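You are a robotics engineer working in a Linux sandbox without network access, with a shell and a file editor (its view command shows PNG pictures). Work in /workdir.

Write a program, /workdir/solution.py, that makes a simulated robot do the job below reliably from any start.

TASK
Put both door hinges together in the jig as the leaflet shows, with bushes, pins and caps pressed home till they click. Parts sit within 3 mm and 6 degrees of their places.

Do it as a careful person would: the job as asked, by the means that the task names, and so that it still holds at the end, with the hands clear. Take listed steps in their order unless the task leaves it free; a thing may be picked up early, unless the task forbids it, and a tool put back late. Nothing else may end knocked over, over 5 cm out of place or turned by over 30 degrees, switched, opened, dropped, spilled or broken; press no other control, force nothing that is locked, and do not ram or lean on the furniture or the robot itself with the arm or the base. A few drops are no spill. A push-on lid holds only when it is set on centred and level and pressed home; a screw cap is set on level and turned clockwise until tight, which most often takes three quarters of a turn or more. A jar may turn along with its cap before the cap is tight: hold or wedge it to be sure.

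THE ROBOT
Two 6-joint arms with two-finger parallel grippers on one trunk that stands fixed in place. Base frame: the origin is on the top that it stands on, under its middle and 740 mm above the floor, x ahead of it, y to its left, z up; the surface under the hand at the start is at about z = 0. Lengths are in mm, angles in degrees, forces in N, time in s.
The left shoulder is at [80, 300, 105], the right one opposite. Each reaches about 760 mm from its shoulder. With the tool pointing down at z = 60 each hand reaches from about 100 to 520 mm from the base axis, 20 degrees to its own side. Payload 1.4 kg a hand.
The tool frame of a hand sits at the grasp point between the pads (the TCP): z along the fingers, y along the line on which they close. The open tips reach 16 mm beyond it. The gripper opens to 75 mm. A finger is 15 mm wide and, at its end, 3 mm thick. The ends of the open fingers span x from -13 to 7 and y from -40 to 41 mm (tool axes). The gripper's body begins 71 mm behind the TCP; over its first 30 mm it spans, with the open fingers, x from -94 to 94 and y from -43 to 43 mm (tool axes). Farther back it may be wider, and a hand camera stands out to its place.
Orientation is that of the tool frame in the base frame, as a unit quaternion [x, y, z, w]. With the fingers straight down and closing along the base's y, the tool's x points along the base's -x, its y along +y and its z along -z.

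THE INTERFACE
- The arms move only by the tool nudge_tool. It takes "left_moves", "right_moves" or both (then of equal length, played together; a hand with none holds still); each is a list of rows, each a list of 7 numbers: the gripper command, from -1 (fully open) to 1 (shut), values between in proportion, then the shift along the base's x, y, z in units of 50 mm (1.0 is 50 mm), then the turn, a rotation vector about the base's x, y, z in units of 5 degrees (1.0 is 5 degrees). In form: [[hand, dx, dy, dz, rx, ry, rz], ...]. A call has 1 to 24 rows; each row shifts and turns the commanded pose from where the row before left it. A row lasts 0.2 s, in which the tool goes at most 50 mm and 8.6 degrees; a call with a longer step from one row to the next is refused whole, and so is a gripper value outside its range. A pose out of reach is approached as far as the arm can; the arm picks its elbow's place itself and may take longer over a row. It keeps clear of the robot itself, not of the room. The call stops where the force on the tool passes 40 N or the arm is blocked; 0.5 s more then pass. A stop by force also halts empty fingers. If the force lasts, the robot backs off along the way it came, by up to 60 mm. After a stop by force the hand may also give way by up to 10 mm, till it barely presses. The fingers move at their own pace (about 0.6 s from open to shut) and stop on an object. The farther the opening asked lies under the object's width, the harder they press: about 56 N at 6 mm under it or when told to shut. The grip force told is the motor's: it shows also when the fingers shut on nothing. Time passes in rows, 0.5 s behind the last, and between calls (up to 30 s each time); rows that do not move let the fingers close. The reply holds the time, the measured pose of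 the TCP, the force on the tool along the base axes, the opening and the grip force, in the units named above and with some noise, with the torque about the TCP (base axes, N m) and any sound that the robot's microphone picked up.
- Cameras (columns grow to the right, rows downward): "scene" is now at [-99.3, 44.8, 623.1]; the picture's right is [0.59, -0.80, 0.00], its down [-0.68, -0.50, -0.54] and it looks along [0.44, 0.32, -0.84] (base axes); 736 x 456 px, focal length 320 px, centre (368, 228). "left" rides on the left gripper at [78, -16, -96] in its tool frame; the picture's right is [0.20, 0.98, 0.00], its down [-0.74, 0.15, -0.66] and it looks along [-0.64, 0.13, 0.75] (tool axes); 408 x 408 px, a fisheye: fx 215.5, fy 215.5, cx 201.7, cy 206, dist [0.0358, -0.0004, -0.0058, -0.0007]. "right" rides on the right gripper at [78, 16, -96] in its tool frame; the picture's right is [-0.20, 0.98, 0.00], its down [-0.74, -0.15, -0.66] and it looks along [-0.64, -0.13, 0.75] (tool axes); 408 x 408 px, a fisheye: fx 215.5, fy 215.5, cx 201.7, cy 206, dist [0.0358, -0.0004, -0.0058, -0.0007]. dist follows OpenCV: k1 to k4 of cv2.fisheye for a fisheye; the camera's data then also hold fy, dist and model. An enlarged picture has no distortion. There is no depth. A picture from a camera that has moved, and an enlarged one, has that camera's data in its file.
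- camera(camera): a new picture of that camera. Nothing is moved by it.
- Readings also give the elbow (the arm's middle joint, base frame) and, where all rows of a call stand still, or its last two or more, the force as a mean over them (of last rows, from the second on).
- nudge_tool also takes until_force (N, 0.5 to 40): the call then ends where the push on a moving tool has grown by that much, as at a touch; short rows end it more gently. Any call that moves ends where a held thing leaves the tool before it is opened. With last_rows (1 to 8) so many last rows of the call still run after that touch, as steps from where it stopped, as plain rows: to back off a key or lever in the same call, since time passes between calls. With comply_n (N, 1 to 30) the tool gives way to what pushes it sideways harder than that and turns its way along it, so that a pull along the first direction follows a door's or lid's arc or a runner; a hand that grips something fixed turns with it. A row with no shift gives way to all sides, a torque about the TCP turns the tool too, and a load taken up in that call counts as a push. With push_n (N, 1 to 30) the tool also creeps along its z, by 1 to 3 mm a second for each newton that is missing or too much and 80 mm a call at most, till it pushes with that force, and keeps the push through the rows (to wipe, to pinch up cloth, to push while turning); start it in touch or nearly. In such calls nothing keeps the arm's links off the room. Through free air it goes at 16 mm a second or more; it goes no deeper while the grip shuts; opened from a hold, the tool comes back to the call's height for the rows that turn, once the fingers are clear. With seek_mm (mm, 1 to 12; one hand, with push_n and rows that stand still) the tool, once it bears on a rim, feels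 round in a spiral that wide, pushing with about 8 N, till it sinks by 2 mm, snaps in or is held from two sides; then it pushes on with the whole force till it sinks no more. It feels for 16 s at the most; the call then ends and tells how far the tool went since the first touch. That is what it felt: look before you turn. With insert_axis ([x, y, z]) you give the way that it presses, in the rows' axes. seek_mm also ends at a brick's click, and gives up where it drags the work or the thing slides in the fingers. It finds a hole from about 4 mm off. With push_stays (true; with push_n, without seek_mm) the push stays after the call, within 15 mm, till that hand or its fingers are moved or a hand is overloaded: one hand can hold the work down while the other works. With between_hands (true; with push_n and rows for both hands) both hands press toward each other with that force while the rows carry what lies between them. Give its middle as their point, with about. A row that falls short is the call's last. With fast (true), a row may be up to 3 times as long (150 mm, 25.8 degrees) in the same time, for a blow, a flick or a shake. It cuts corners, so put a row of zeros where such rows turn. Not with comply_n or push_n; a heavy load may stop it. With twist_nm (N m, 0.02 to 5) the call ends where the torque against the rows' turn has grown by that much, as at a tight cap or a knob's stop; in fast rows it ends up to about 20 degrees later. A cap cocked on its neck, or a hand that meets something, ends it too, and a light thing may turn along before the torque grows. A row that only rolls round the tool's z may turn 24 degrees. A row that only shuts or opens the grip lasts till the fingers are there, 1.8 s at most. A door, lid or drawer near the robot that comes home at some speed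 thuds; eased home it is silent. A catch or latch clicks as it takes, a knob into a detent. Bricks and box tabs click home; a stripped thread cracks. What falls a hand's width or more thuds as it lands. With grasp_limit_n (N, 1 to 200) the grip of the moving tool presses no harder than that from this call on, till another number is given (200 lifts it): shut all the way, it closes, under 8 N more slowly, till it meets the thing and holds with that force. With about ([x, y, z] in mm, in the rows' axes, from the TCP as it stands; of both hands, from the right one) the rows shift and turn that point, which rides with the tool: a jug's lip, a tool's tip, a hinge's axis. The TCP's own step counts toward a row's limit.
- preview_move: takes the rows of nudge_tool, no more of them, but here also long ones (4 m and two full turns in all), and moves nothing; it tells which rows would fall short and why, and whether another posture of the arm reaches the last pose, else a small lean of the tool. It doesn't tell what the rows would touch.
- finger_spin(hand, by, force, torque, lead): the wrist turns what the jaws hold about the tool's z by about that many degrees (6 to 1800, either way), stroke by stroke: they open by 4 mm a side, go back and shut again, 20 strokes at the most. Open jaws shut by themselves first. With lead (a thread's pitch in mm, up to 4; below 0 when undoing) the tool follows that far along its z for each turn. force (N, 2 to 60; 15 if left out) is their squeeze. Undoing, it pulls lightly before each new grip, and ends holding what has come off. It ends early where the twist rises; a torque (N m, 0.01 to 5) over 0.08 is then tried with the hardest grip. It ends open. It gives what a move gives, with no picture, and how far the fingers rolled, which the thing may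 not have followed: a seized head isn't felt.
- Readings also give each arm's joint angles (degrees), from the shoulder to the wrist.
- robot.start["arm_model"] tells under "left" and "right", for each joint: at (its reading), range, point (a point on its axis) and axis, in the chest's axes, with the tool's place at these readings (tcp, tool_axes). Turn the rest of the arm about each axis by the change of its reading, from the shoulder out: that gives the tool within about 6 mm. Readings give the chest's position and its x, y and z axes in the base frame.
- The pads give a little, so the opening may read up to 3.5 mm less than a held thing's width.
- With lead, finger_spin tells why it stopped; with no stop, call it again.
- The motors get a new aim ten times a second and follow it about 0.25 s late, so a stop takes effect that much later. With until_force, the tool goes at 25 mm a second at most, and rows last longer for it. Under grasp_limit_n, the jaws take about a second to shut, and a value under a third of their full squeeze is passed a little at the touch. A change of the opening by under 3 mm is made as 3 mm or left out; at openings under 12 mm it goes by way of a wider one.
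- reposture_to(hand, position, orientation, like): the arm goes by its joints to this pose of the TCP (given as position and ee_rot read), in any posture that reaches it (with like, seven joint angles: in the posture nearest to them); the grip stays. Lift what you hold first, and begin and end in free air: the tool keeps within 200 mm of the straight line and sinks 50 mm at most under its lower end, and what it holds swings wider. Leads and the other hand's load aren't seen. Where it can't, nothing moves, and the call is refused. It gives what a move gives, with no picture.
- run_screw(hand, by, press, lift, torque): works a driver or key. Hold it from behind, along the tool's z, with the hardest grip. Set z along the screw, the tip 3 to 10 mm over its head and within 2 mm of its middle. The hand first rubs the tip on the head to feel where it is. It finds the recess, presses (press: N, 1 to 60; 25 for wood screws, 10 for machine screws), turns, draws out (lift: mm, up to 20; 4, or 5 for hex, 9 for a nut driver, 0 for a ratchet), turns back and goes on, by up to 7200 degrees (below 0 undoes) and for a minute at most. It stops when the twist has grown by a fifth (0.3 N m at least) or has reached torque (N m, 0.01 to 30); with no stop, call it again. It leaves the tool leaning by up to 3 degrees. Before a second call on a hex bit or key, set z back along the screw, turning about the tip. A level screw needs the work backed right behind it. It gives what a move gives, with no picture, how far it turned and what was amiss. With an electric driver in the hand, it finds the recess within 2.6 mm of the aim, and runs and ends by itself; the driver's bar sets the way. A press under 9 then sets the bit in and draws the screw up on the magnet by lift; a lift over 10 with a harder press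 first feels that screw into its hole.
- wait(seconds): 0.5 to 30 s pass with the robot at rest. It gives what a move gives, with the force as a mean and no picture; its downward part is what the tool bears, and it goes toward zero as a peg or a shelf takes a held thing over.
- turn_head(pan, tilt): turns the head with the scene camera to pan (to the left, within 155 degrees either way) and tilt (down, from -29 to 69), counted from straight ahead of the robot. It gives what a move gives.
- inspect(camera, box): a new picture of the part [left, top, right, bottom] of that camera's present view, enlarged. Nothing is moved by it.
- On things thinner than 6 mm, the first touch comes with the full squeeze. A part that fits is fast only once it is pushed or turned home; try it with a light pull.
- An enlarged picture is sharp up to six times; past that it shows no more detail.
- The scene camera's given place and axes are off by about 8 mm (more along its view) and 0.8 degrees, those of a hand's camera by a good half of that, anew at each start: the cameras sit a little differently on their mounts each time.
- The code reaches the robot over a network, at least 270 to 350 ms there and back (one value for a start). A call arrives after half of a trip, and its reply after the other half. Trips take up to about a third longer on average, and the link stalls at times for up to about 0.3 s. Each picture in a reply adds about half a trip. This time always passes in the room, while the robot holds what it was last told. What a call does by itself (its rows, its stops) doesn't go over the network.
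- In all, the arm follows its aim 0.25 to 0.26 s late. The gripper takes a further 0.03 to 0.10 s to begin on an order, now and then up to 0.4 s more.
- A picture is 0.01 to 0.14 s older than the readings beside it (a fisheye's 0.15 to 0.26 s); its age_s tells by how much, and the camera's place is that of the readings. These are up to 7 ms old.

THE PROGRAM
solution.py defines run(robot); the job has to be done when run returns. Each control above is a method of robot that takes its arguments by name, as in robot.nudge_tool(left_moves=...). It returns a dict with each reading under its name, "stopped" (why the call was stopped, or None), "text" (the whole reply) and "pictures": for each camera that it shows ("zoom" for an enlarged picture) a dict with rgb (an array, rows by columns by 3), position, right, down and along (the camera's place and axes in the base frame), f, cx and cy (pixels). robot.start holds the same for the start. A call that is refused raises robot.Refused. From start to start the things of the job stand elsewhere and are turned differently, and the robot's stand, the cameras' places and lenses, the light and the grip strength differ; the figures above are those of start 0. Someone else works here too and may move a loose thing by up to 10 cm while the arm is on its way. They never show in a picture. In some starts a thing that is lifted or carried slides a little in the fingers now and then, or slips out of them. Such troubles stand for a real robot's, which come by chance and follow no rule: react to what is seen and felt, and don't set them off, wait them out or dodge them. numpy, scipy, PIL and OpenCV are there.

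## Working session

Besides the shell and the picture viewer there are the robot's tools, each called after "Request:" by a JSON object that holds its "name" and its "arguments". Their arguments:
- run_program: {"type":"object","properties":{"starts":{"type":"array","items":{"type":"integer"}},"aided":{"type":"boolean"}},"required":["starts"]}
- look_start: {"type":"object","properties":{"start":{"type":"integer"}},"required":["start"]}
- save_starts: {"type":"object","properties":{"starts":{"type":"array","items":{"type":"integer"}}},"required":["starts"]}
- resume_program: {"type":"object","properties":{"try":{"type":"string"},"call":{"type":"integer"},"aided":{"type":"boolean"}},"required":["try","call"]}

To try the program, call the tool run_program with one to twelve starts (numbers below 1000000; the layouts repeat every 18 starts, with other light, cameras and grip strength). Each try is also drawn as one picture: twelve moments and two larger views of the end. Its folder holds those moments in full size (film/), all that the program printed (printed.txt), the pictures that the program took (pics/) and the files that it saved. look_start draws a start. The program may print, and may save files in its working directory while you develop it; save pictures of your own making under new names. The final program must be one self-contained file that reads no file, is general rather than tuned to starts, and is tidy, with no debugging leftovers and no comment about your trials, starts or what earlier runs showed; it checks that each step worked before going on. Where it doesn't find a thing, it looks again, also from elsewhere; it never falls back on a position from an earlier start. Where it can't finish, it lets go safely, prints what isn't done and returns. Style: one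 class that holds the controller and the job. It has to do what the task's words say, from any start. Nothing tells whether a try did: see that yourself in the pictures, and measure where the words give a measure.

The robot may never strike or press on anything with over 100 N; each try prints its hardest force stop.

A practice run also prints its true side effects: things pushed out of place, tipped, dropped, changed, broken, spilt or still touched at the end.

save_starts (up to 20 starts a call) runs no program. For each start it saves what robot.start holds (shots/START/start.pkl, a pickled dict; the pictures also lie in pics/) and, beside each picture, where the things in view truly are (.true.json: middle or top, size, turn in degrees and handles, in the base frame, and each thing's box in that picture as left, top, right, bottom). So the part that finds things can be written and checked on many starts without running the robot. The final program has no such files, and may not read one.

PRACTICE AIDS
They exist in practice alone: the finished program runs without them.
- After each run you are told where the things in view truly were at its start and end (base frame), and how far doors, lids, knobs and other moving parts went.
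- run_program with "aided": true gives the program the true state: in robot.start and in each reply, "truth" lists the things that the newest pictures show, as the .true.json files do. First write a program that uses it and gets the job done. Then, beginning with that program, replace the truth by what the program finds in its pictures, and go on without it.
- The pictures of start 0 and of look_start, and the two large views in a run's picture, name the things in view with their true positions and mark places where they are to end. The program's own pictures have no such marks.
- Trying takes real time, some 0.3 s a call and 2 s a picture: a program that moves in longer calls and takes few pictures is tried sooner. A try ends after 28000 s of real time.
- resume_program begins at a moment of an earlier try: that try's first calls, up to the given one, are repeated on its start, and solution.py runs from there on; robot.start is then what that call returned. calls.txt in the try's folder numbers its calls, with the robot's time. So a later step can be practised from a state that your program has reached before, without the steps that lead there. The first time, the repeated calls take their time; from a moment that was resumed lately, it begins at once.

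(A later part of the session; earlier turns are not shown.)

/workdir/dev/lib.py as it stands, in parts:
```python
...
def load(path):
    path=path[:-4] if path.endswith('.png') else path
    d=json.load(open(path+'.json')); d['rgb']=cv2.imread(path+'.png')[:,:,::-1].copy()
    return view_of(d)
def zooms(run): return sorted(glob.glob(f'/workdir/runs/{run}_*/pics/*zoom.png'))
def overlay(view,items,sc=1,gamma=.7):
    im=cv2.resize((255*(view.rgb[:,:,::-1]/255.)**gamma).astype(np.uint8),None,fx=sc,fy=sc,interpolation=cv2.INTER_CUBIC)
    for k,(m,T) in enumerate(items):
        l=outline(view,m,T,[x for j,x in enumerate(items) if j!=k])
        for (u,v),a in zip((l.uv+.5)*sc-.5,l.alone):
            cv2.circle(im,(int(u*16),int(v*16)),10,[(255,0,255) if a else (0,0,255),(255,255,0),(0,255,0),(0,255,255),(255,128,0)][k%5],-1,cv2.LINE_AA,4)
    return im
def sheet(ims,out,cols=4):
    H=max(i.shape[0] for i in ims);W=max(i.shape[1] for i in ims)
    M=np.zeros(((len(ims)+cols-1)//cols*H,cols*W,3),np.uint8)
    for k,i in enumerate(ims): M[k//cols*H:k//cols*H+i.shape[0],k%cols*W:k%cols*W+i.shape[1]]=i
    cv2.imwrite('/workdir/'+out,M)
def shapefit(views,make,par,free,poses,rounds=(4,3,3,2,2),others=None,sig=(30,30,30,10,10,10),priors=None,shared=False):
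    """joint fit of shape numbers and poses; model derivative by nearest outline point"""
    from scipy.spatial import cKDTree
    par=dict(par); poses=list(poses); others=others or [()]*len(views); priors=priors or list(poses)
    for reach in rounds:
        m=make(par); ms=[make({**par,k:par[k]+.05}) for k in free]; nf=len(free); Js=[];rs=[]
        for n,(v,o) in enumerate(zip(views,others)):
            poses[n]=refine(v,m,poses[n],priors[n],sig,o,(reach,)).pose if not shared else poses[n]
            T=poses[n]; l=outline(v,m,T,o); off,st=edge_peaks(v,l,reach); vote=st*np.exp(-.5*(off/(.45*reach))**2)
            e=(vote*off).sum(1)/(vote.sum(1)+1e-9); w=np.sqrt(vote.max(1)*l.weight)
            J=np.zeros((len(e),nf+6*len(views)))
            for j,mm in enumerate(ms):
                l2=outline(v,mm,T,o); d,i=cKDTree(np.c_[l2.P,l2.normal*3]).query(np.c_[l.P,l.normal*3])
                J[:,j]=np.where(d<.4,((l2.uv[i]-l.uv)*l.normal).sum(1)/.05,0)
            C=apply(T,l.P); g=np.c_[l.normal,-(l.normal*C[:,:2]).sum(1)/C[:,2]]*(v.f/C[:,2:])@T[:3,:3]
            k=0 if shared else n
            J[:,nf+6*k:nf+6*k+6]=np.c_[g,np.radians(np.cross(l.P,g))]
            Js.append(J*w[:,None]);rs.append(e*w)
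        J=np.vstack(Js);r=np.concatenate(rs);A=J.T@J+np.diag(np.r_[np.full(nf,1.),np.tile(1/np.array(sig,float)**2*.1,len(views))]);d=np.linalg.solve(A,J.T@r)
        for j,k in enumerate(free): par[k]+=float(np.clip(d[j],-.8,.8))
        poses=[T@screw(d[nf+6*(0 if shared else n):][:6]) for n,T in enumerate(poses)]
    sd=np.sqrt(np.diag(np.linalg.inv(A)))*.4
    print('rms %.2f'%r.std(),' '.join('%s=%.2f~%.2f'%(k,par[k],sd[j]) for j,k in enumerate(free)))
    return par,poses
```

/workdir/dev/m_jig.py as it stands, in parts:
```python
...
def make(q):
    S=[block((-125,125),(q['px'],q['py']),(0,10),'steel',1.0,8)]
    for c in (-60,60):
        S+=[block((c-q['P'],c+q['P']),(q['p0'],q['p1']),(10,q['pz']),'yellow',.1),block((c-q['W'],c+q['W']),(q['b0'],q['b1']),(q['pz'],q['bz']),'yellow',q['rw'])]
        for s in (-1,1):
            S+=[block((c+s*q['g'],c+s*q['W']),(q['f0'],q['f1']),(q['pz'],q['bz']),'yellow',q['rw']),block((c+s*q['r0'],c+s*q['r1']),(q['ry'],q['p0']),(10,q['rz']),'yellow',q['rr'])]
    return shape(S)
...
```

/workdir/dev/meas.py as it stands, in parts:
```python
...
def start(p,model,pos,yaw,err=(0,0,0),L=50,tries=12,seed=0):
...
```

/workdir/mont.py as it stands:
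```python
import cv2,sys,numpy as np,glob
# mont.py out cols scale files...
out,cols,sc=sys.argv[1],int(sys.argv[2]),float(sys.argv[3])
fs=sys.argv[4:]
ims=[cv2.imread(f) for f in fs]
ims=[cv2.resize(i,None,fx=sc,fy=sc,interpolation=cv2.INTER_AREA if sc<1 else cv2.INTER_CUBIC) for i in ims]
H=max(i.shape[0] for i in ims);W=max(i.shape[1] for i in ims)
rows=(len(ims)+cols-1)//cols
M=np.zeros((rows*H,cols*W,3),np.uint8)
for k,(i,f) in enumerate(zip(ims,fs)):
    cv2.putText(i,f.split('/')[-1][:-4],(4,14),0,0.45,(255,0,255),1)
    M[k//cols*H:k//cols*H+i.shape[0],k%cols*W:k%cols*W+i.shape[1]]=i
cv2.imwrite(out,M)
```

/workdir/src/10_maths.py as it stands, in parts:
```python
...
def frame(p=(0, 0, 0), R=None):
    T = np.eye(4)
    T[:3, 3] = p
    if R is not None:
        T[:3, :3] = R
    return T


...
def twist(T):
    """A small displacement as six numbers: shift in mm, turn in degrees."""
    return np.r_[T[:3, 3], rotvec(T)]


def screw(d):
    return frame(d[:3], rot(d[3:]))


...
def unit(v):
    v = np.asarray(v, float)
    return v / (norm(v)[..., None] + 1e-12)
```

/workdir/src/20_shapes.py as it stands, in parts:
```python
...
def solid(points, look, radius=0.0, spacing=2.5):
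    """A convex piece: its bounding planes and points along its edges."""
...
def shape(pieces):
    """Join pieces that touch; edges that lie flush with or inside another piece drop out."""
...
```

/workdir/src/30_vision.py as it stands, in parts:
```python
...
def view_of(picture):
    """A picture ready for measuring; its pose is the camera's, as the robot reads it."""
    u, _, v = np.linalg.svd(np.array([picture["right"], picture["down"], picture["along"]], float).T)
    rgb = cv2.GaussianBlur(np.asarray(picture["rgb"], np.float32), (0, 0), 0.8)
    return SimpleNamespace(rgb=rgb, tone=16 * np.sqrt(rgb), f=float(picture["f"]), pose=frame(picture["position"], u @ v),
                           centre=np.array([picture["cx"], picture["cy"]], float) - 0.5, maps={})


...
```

View /workdir/view/a.png

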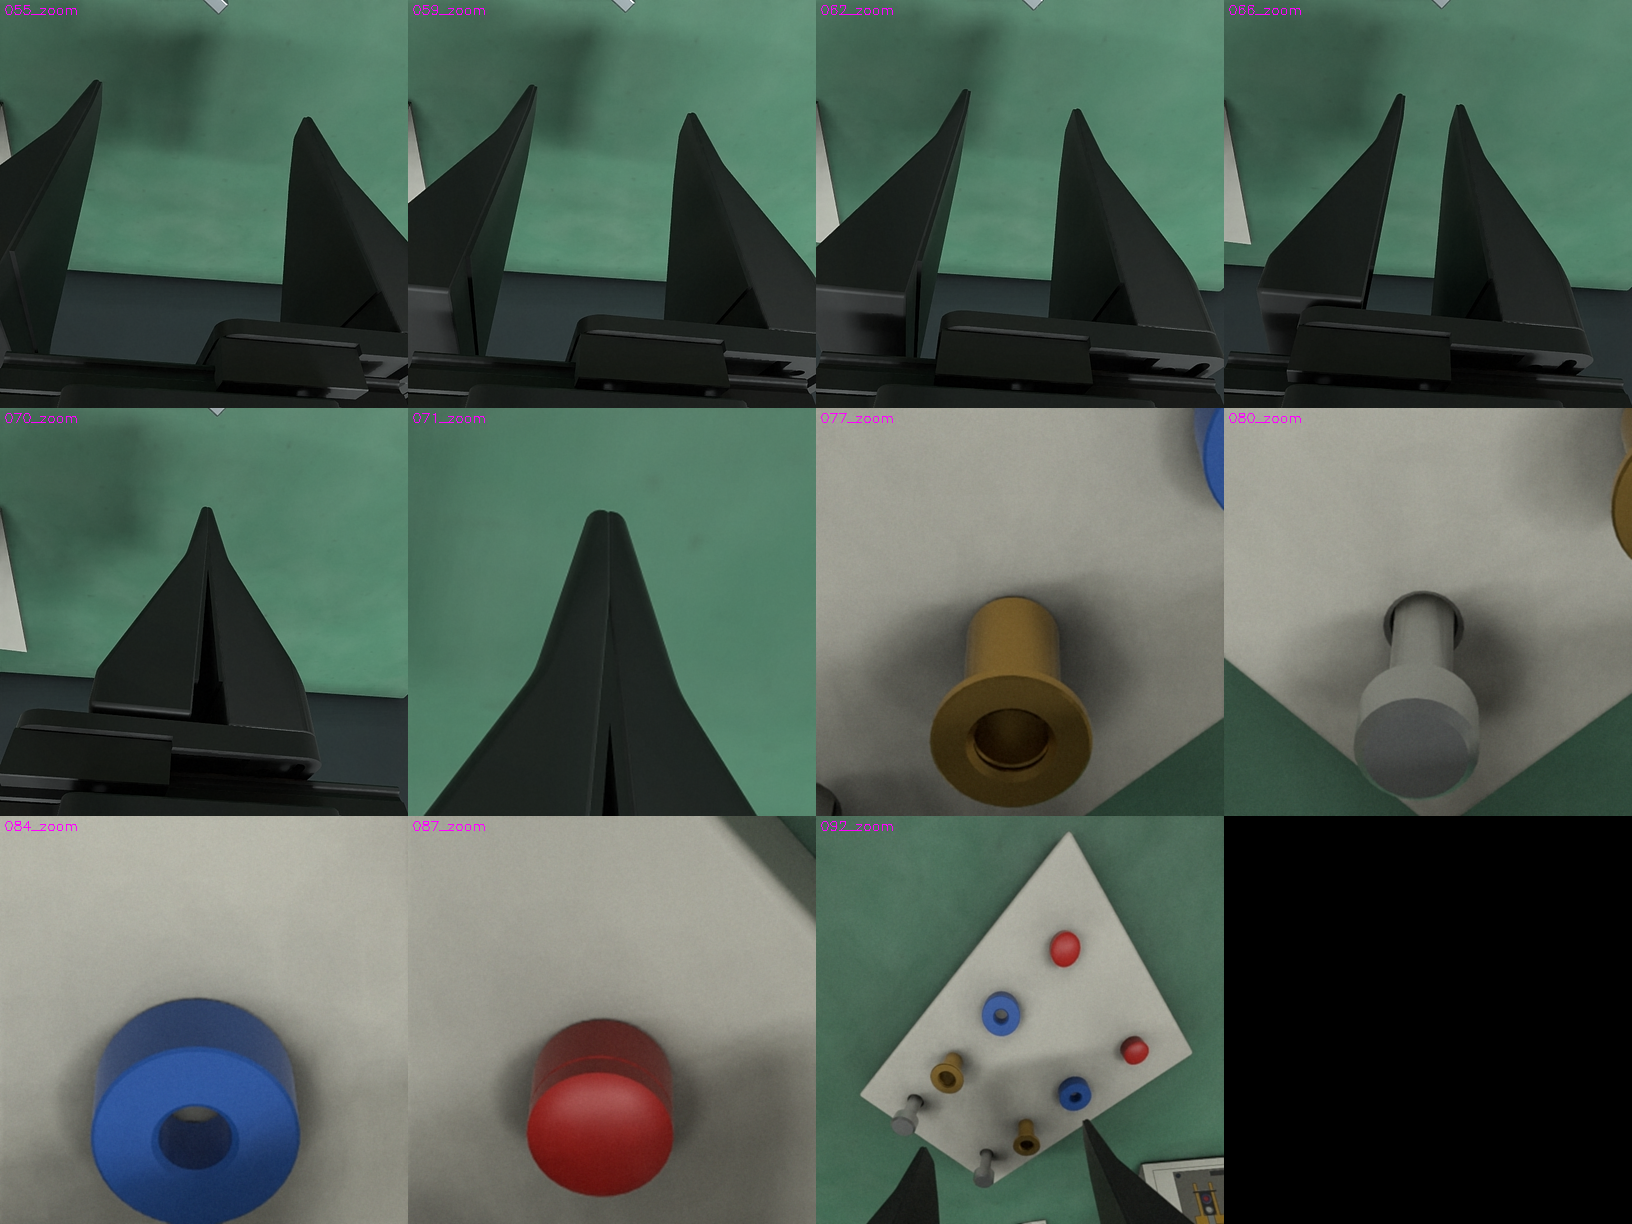

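View /workdir/view/b.png

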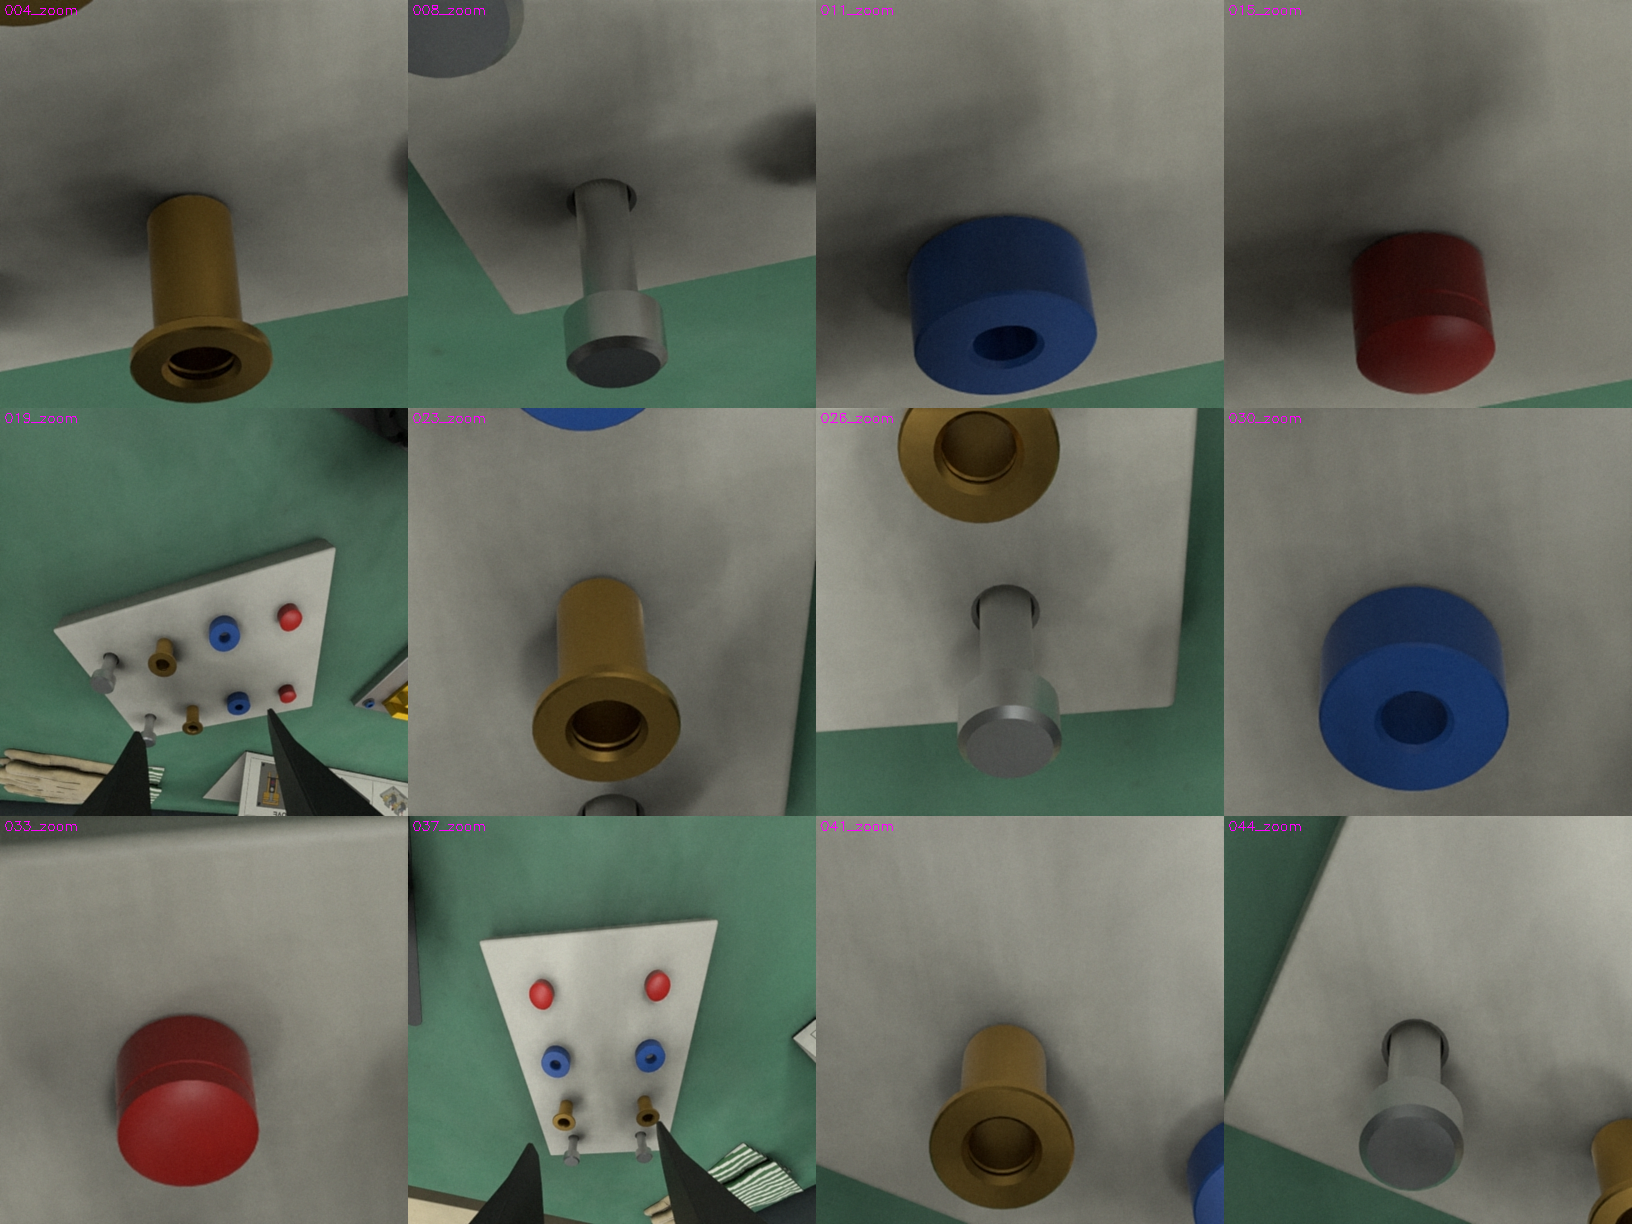

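```bash
cd /workdir; cat > dev/mount.py <<'E'
from lib import *
ims=[]
for h in ('left','right'):
  for s in range(18):
    d=pickle.load(open(f'/workdir/shots/{s}/start.pkl','rb')); p=d['pictures'][h]
    T=frame(d[h+'_position'],Rotation.from_quat(d[h+'_ee_rot']).as_matrix()); v=view_of(p)
    C=inv(T)@v.pose
    if s<7: print(h,s,twist(C),p['f'],p['fy'],p['cx'],p['cy'],p['dist'],d[h+'_gripper_width'])
    if s<6: ims.append(cv2.resize(p['rgb'][150:330,100:310,::-1],None,fx=1.3,fy=1.3))
print(list(d.keys()))
sheet(ims,'view/a.png',6)
E
cd dev; python3 mount.py; grep -n -i "w \|width" ../runs/007_*/printed.txt | head -20; cat ../runs/007_*/calls.txt | sed -n 50,75p
```

```text
left 0 [ 77.78 -16.22 -95.62 -34.38 -28.    74.74] 215.5 215.5 201.7 206.0 [ 0.04 -0.   -0.01 -0.  ] 75.0
left 1 [ 78.46 -16.27 -95.51 -34.38 -27.97  74.67] 215.5 215.5 201.7 206.0 [ 0.04 -0.   -0.01 -0.  ] 75.0
left 2 [ 77.85 -16.31 -95.52 -34.37 -27.93  74.81] 215.5 215.5 201.7 206.0 [ 0.04 -0.   -0.01 -0.  ] 75.0
left 3 [ 81.46 -16.43 -93.52 -34.34 -28.05  74.59] 215.5 215.5 201.7 206.0 [ 0.04 -0.   -0.01 -0.  ] 75.0
left 4 [ 77.96 -16.42 -95.53 -34.3  -27.87  74.7 ] 215.5 215.5 201.7 206.0 [ 0.04 -0.   -0.01 -0.  ] 74.9
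left 5 [ 78.37 -16.51 -95.54 -34.39 -27.93  74.75] 215.5 215.5 201.7 206.0 [ 0.04 -0.   -0.01 -0.  ] 75.0
left 6 [ 78.53 -15.92 -95.15 -34.24 -28.02  74.73] 215.5 215.5 201.7 206.0 [ 0.04 -0.   -0.01 -0.  ] 75.1
right 0 [ 78.29  16.38 -96.25 -29.54 -36.39  96.77] 215.5 215.5 201.7 206.0 [ 0.04 -0.   -0.01 -0.  ] 75.0
right 1 [ 78.08  16.51 -96.15 -29.53 -36.33  96.77] 215.5 215.5 201.7 206.0 [ 0.04 -0.   -0.01 -0.  ] 75.0
right 2 [ 77.62  15.87 -96.2  -29.52 -36.21  96.89] 215.5 215.5 201.7 206.0 [ 0.04 -0.   -0.01 -0.  ] 75.0
right 3 [ 78.4   16.58 -96.29 -29.48 -36.35  96.75] 215.5 215.5 201.7 206.0 [ 0.04 -0.   -0.01 -0.  ] 75.0
right 4 [ 78.11  15.57 -96.44 -29.44 -36.13  96.85] 215.5 215.5 201.7 206.0 [ 0.04 -0.   -0.01 -0.  ] 74.9
right 5 [ 78.47  16.12 -96.08 -29.48 -36.3   96.84] 215.5 215.5 201.7 206.0 [ 0.04 -0.   -0.01 -0.  ] 75.0
right 6 [ 78.19  16.58 -96.2  -29.44 -36.35  96.78] 215.5 215.5 201.7 206.0 [ 0.04 -0.   -0.01 -0.  ] 75.1
['stopped', 'text', 'clock', 'left_position', 'left_ee_rot', 'left_ft_force', 'left_moment', 'left_gripper_width', 'left_grip_force', 'left_joint angles', 'left_elbow', 'right_position', 'right_ee_rot', 'right_ft_force', 'right_moment', 'right_gripper_width', 'right_grip_force', 'right_joint angles', 'right_elbow', 'chest position', 'chest axes', 'head pan, tilt', 'pictures', 'arm_model']
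29: t 64.8 [343.8 294.2 121.1] [-0.8   0.46  0.8 ] F [-2.3, 0.1, -0.6] w 75.0 0.1 None []
30: t 68.6 [344.2 294.6 120.9] [-0.8   0.46  0.46] F [-1.8, -0.3, -0.7] w 56.0 0.0 None []
31: t 72.7 [345.7 294.7 120.4] [-0.8   0.46  0.46] F [-3.6, -0.3, -1.4] w 38.1 0.0 None []
32: t 76.5 [346.4 295.3 120.4] [-0.8   0.34  0.46] F [-0.5, 0.1, -0.2] w 19.0 0.1 None []
33: t 80.5 [346.5 295.3 120.5] [-0.8   0.46  0.46] F [-2.7, 0.5, -1.6] w 0.0 40.6 None []
50 74.5 s inspect
51 76.5 s nudge_tool
52 78.0 s wait
53 78.3 s inspect
54 80.5 s nudge_tool
55 81.8 s wait
56 82.2 s inspect
57 82.8 s inspect
58 83.3 s camera
59 85.0 s nudge_tool
60 86.3 s nudge_tool
61 87.8 s wait
62 88.2 s inspect
63 89.8 s nudge_tool
64 91.1 s wait
65 91.5 s inspect
66 93.2 s nudge_tool
67 94.5 s wait
68 94.9 s inspect
69 96.3 s nudge_tool
70 97.7 s wait
71 98.1 s inspect
72 99.7 s nudge_tool
73 101.0 s nudge_tool
74 102.4 s wait
75 102.8 s inspect
```

View /workdir/view/a.png

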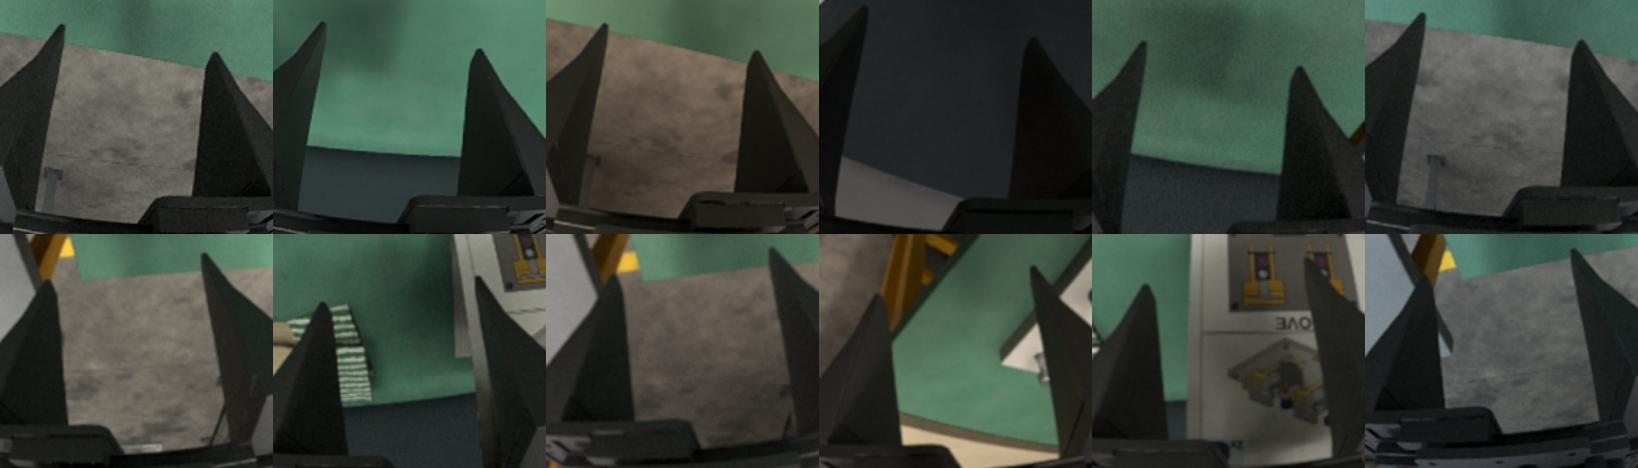

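```bash
cd /workdir; cat runs/007_*/pics/055_zoom.json; echo; cat > dev/t.py <<'E'
from lib import *
fs=zooms('007')[13:19]
ims=[cv2.resize((255*(cv2.imread(f)/255.)**.45).astype(np.uint8),None,fx=2,fy=2,interpolation=cv2.INTER_CUBIC) for f in (fs[1],fs[5])]
fs=zooms('008')[12:]
print(len(fs),[ (json.load(open(f[:-4]+'.json'))['f']) for f in fs])
ims+=[cv2.resize((255*(cv2.imread(f)/255.)**.45).astype(np.uint8),None,fx=1.1,fy=1.1,interpolation=cv2.INTER_CUBIC) for f in fs[:2]]
sheet(ims,'view/a.png',2)
E
cd dev; python3 t.py
```

```text
{"position": [266.5, 278.5, 217.6], "right": [-0.2172, 0.9761, -0.0124], "down": [0.7415, 0.1732, 0.6482], "along": [0.6349, 0.1316, -0.7614], "f": 366.0, "cx": 207.9, "cy": 149.0, "age_s": 0.16}
10 [849.7, 2032.5, 906.2, 2056.8, 922.8, 2107.0, 922.3, 2085.3, 907.2, 2056.8]
```

View /workdir/view/a.png

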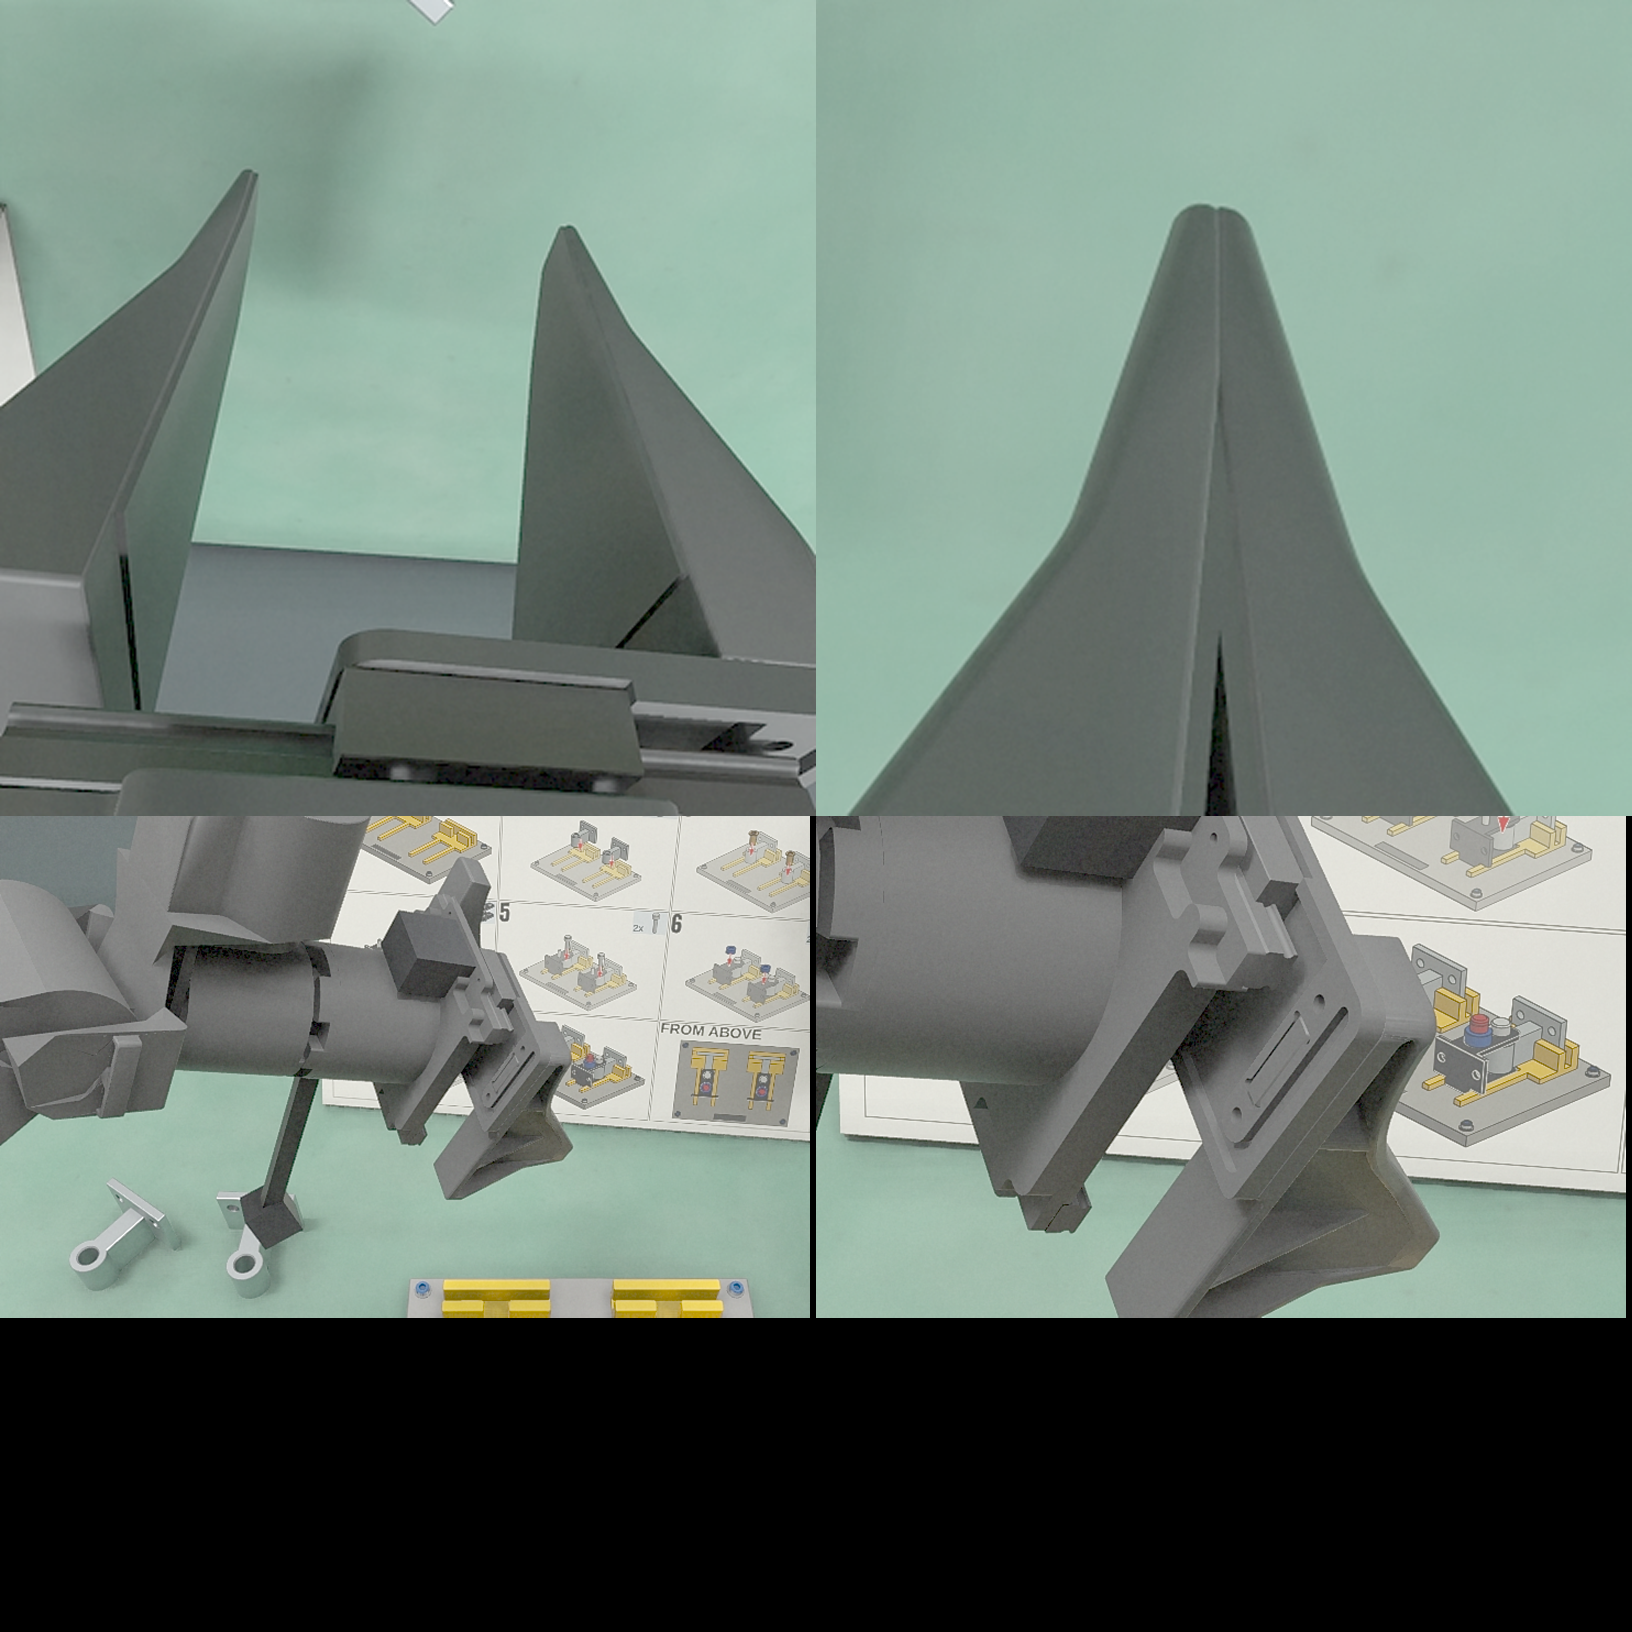

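```bash
cd /workdir; cat > dev/t.py <<'E'
from lib import *
fs=zooms('007')[13:19]; V=[load(f) for f in fs]; W=[75,56,38.1,19,0,0]
C=screw(np.array([78.1,-16.2,-95.8,-34.38,-27.97,74.70]))
print(C[:3,:3].T)
def tri(obs):
    A=[];b=[]
    for k,s,(u,v) in obs:
        d=C[:3,:3]@unit([(u-V[k].centre[0])/V[k].f,(v-V[k].centre[1])/V[k].f,1]); o=C[:3,3]-s*W[k]/2*Y
        M=np.eye(3)-np.outer(d,d); A.append(M); b.append(M@o)
    A=np.vstack(A);b=np.concatenate(b); p=np.linalg.lstsq(A,b,rcond=None)[0]; return p,np.abs(A@p-b).max()
print('tip L',tri([(0,-1,(98,80)),(1,-1,(125,85)),(2,-1,(151,90)),(3,-1,(177,94)),(4,-1,(205,99))]))
print('tip R',tri([(0,1,(307,117)),(1,1,(284,113)),(2,1,(260,109)),(3,1,(235,104)),(4,1,(208,99))]))
print('knee L',tri([(0,-1,(58,124)),(1,-1,(89,131)),(2,-1,(121,135)),(3,-1,(152,141)),(4,-1,(187,146))]))
print('knee R',tri([(0,1,(344,169)),(1,1,(316,164)),(2,1,(290,163)),(3,1,(261,158)),(4,1,(229,152))]))
print('root top inner L',tri([(1,-1,(41,290)),(2,-1,(89,295)),(3,-1,(139,299)),(4,-1,(191,304))]))
print('root outer L',tri([(3,-1,(34,284)),(4,-1,(92,295))]))
print('pad end L',tri([(0,-1,(13,252)),(1,-1,(61,256)),(2,-1,(104,262)),(3,-1,(147,270))]))
E
cd dev; python3 t.py; cd ..;  python3 mont.py view/b.png 2 1 $(ls runs/008_*/pics/*zoom.png | sed -n '16p;18p;20p;22p')
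```

```text
[[ 0.2   0.98 -0.  ]
 [-0.74  0.15 -0.66]
 [-0.64  0.13  0.75]]
tip L (array([ 6.72, -2.54, 14.64]), np.float64(0.35113382021290906))
tip R (array([ 7.19, -1.07, 13.87]), np.float64(0.2621047343742786))
knee L (array([  6.83,  -8.13, -12.42]), np.float64(0.5132134073179664))
knee R (array([  6.88,   5.63, -12.39]), np.float64(0.3721450020764152))
root top inner L (array([  9.24,  -5.44, -62.03]), np.float64(0.3332958468464984))
root outer L (array([ 17.46, -23.09, -65.66]), np.float64(0.3603624412103912))
pad end L (array([  4.96,  -4.79, -52.62]), np.float64(0.4924407714553567))
```

View /workdir/view/b.png

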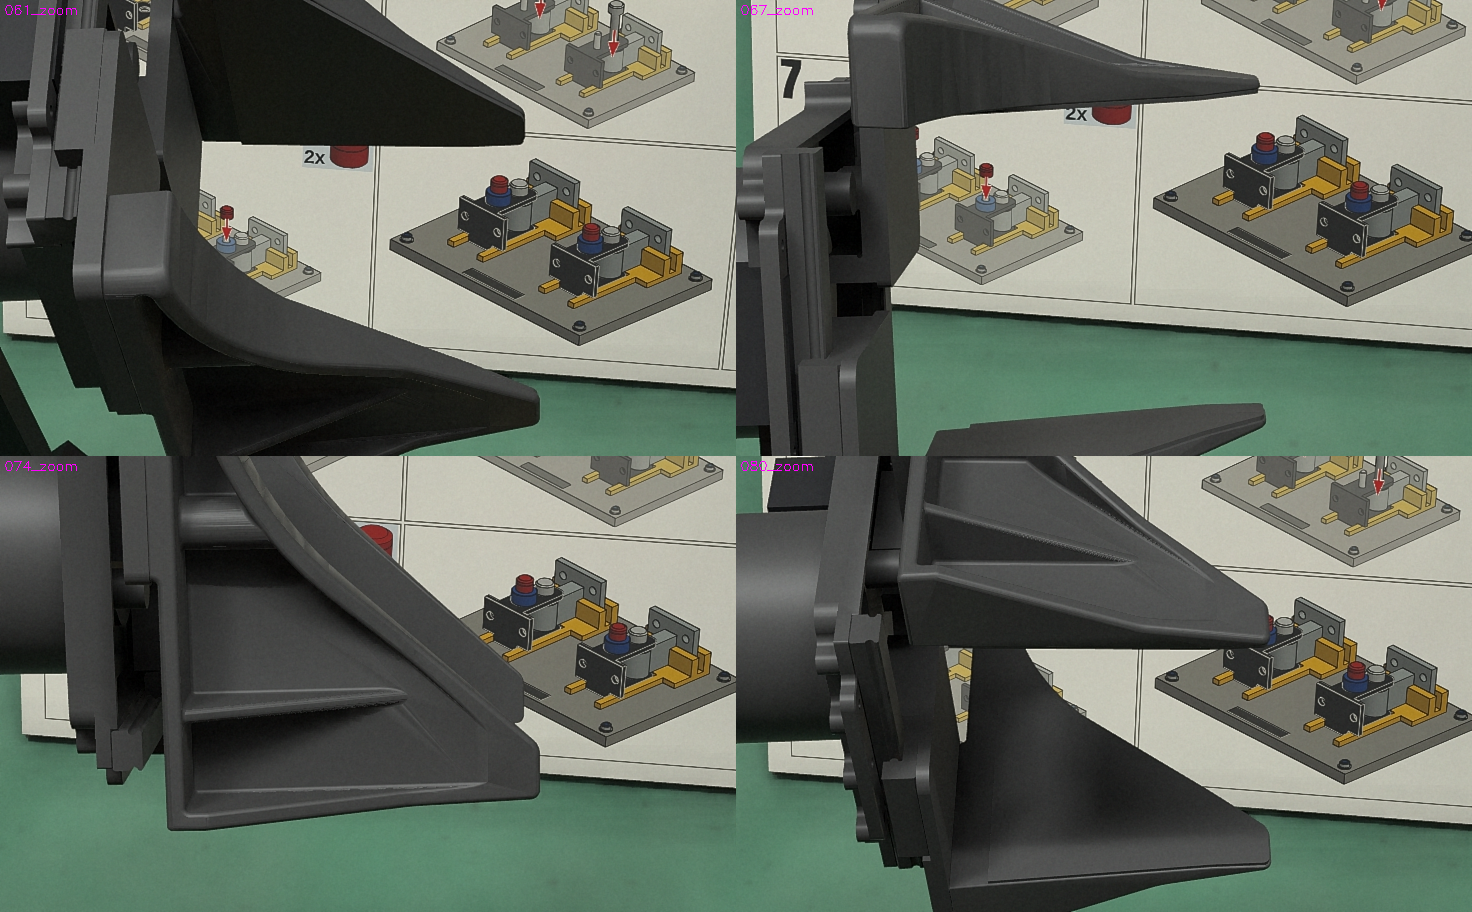

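```bash
cd /workdir; python3 - <<'E'
s=open('dev/lib.py').read()
s=s.replace("def shapefit(views,make,par,free,poses,rounds=(4,3,3,2,2),others=None,sig=(30,30,30,10,10,10),priors=None,shared=False):","def shapefit(views,make,par,free,poses,rounds=(4,3,3,2,2),others=None,sig=(30,30,30,10,10,10),priors=None,shared=False,each=False):")
s=s.replace("        m=make(par); ms=[make({**par,k:par[k]+.05}) for k in free]; nf=len(free); Js=[];rs=[]\n        for n,(v,o) in enumerate(zip(views,others)):\n","        nf=len(free); Js=[];rs=[]\n        for n,(v,o) in enumerate(zip(views,others)):\n            if each: m=make(par,n); ms=[make({**par,k:par[k]+.05},n) for k in free]\n            elif n==0: m=make(par); ms=[make({**par,k:par[k]+.05}) for k in free]\n")
s+='''
def unfish(p,f=400,c=(204,150),size=408):
    K=np.array([[p['f'],0,p['cx']-.5],[0,p['fy'],p['cy']-.5],[0,0,1]]); N=np.array([[f,0,c[0]-.5],[0,f,c[1]-.5],[0,0,1]])
    m=cv2.fisheye.initUndistortRectifyMap(K,np.array(p['dist'],float),np.eye(3),N,(size,size),cv2.CV_32FC1)
    return {**p,'rgb':cv2.remap(p['rgb'],*m,cv2.INTER_CUBIC),'f':f,'cx':c[0],'cy':c[1]}
'''
open('dev/lib.py','w').write(s)
E
cat > dev/m_fing.py <<'E'
from lib import *
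fs=zooms('007')[13:19]; V=[load(f) for f in fs]; W=[75,56,38.1,19,0,0]
C=screw(np.array([78.1,-16.2,-95.8,-34.38,-27.97,74.70]))
def fing(q,w):
    S=[]
    for s in(-1,1):
        sec=lambda z,x0,x1,y:[(x,s*(w/2+yy),z) for x in(x0,x1) for yy in (0,y)]
        k=(q['zk']-16)/(-50-16)
        a=sec(16,q['xt0'],q['xt1'],q['yt']); b=sec(q['zk'],q['xt0']+(q['xr0']-q['xt0'])*k,q['xt1']+(q['xr1']-q['xt1'])*k,q['yk']); c=sec(-50,q['xr0'],q['xr1'],q['yr'])
        S+=[solid(a+b,'dark',q['r'],1.2),solid(b+c,'dark',q['r'],4)]
    m=shape(S); m.sharp[:]=False; k=m.P[:,2]>-40
    for n in 'P T A B radius hole sharp inner look'.split(): setattr(m,n,getattr(m,n)[k])
    return m
par=dict(xt0=-5,xt1=4.7,yt=2.4,zk=-11,yk=7,xr0=-58,xr1=7,yr=17,r=.6)
if __name__=='__main__':
    T=inv(C)@frame((2.3,-1.8,-1.7))
    par,P=shapefit(V,lambda q,n:fing(q,W[n]),par,['xt0','yt','zk','yk','xr0','xr1','yr'],[T]*6,rounds=(8,6,6,4,4,3,3,2,2),shared=True,each=True,sig=(10,10,10,.03,.03,.03))
    print(twist(C@P[0]))
    sheet([overlay(V[i],[(fing(par,W[i]),P[i])],1.3,.5) for i in range(6)],'view/a.png',3)
E
cd dev; python3 m_fing.py
```

```text
rms 0.39 xt0=-10.20~0.14 yt=1.68~0.02 zk=-13.46~0.15 yk=6.45~0.03 xr0=-55.79~0.24 xr1=7.89~0.14 yr=20.59~0.10
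[ 2.22 -1.71  0.02 -0.28  0.06 -0.2 ]
```

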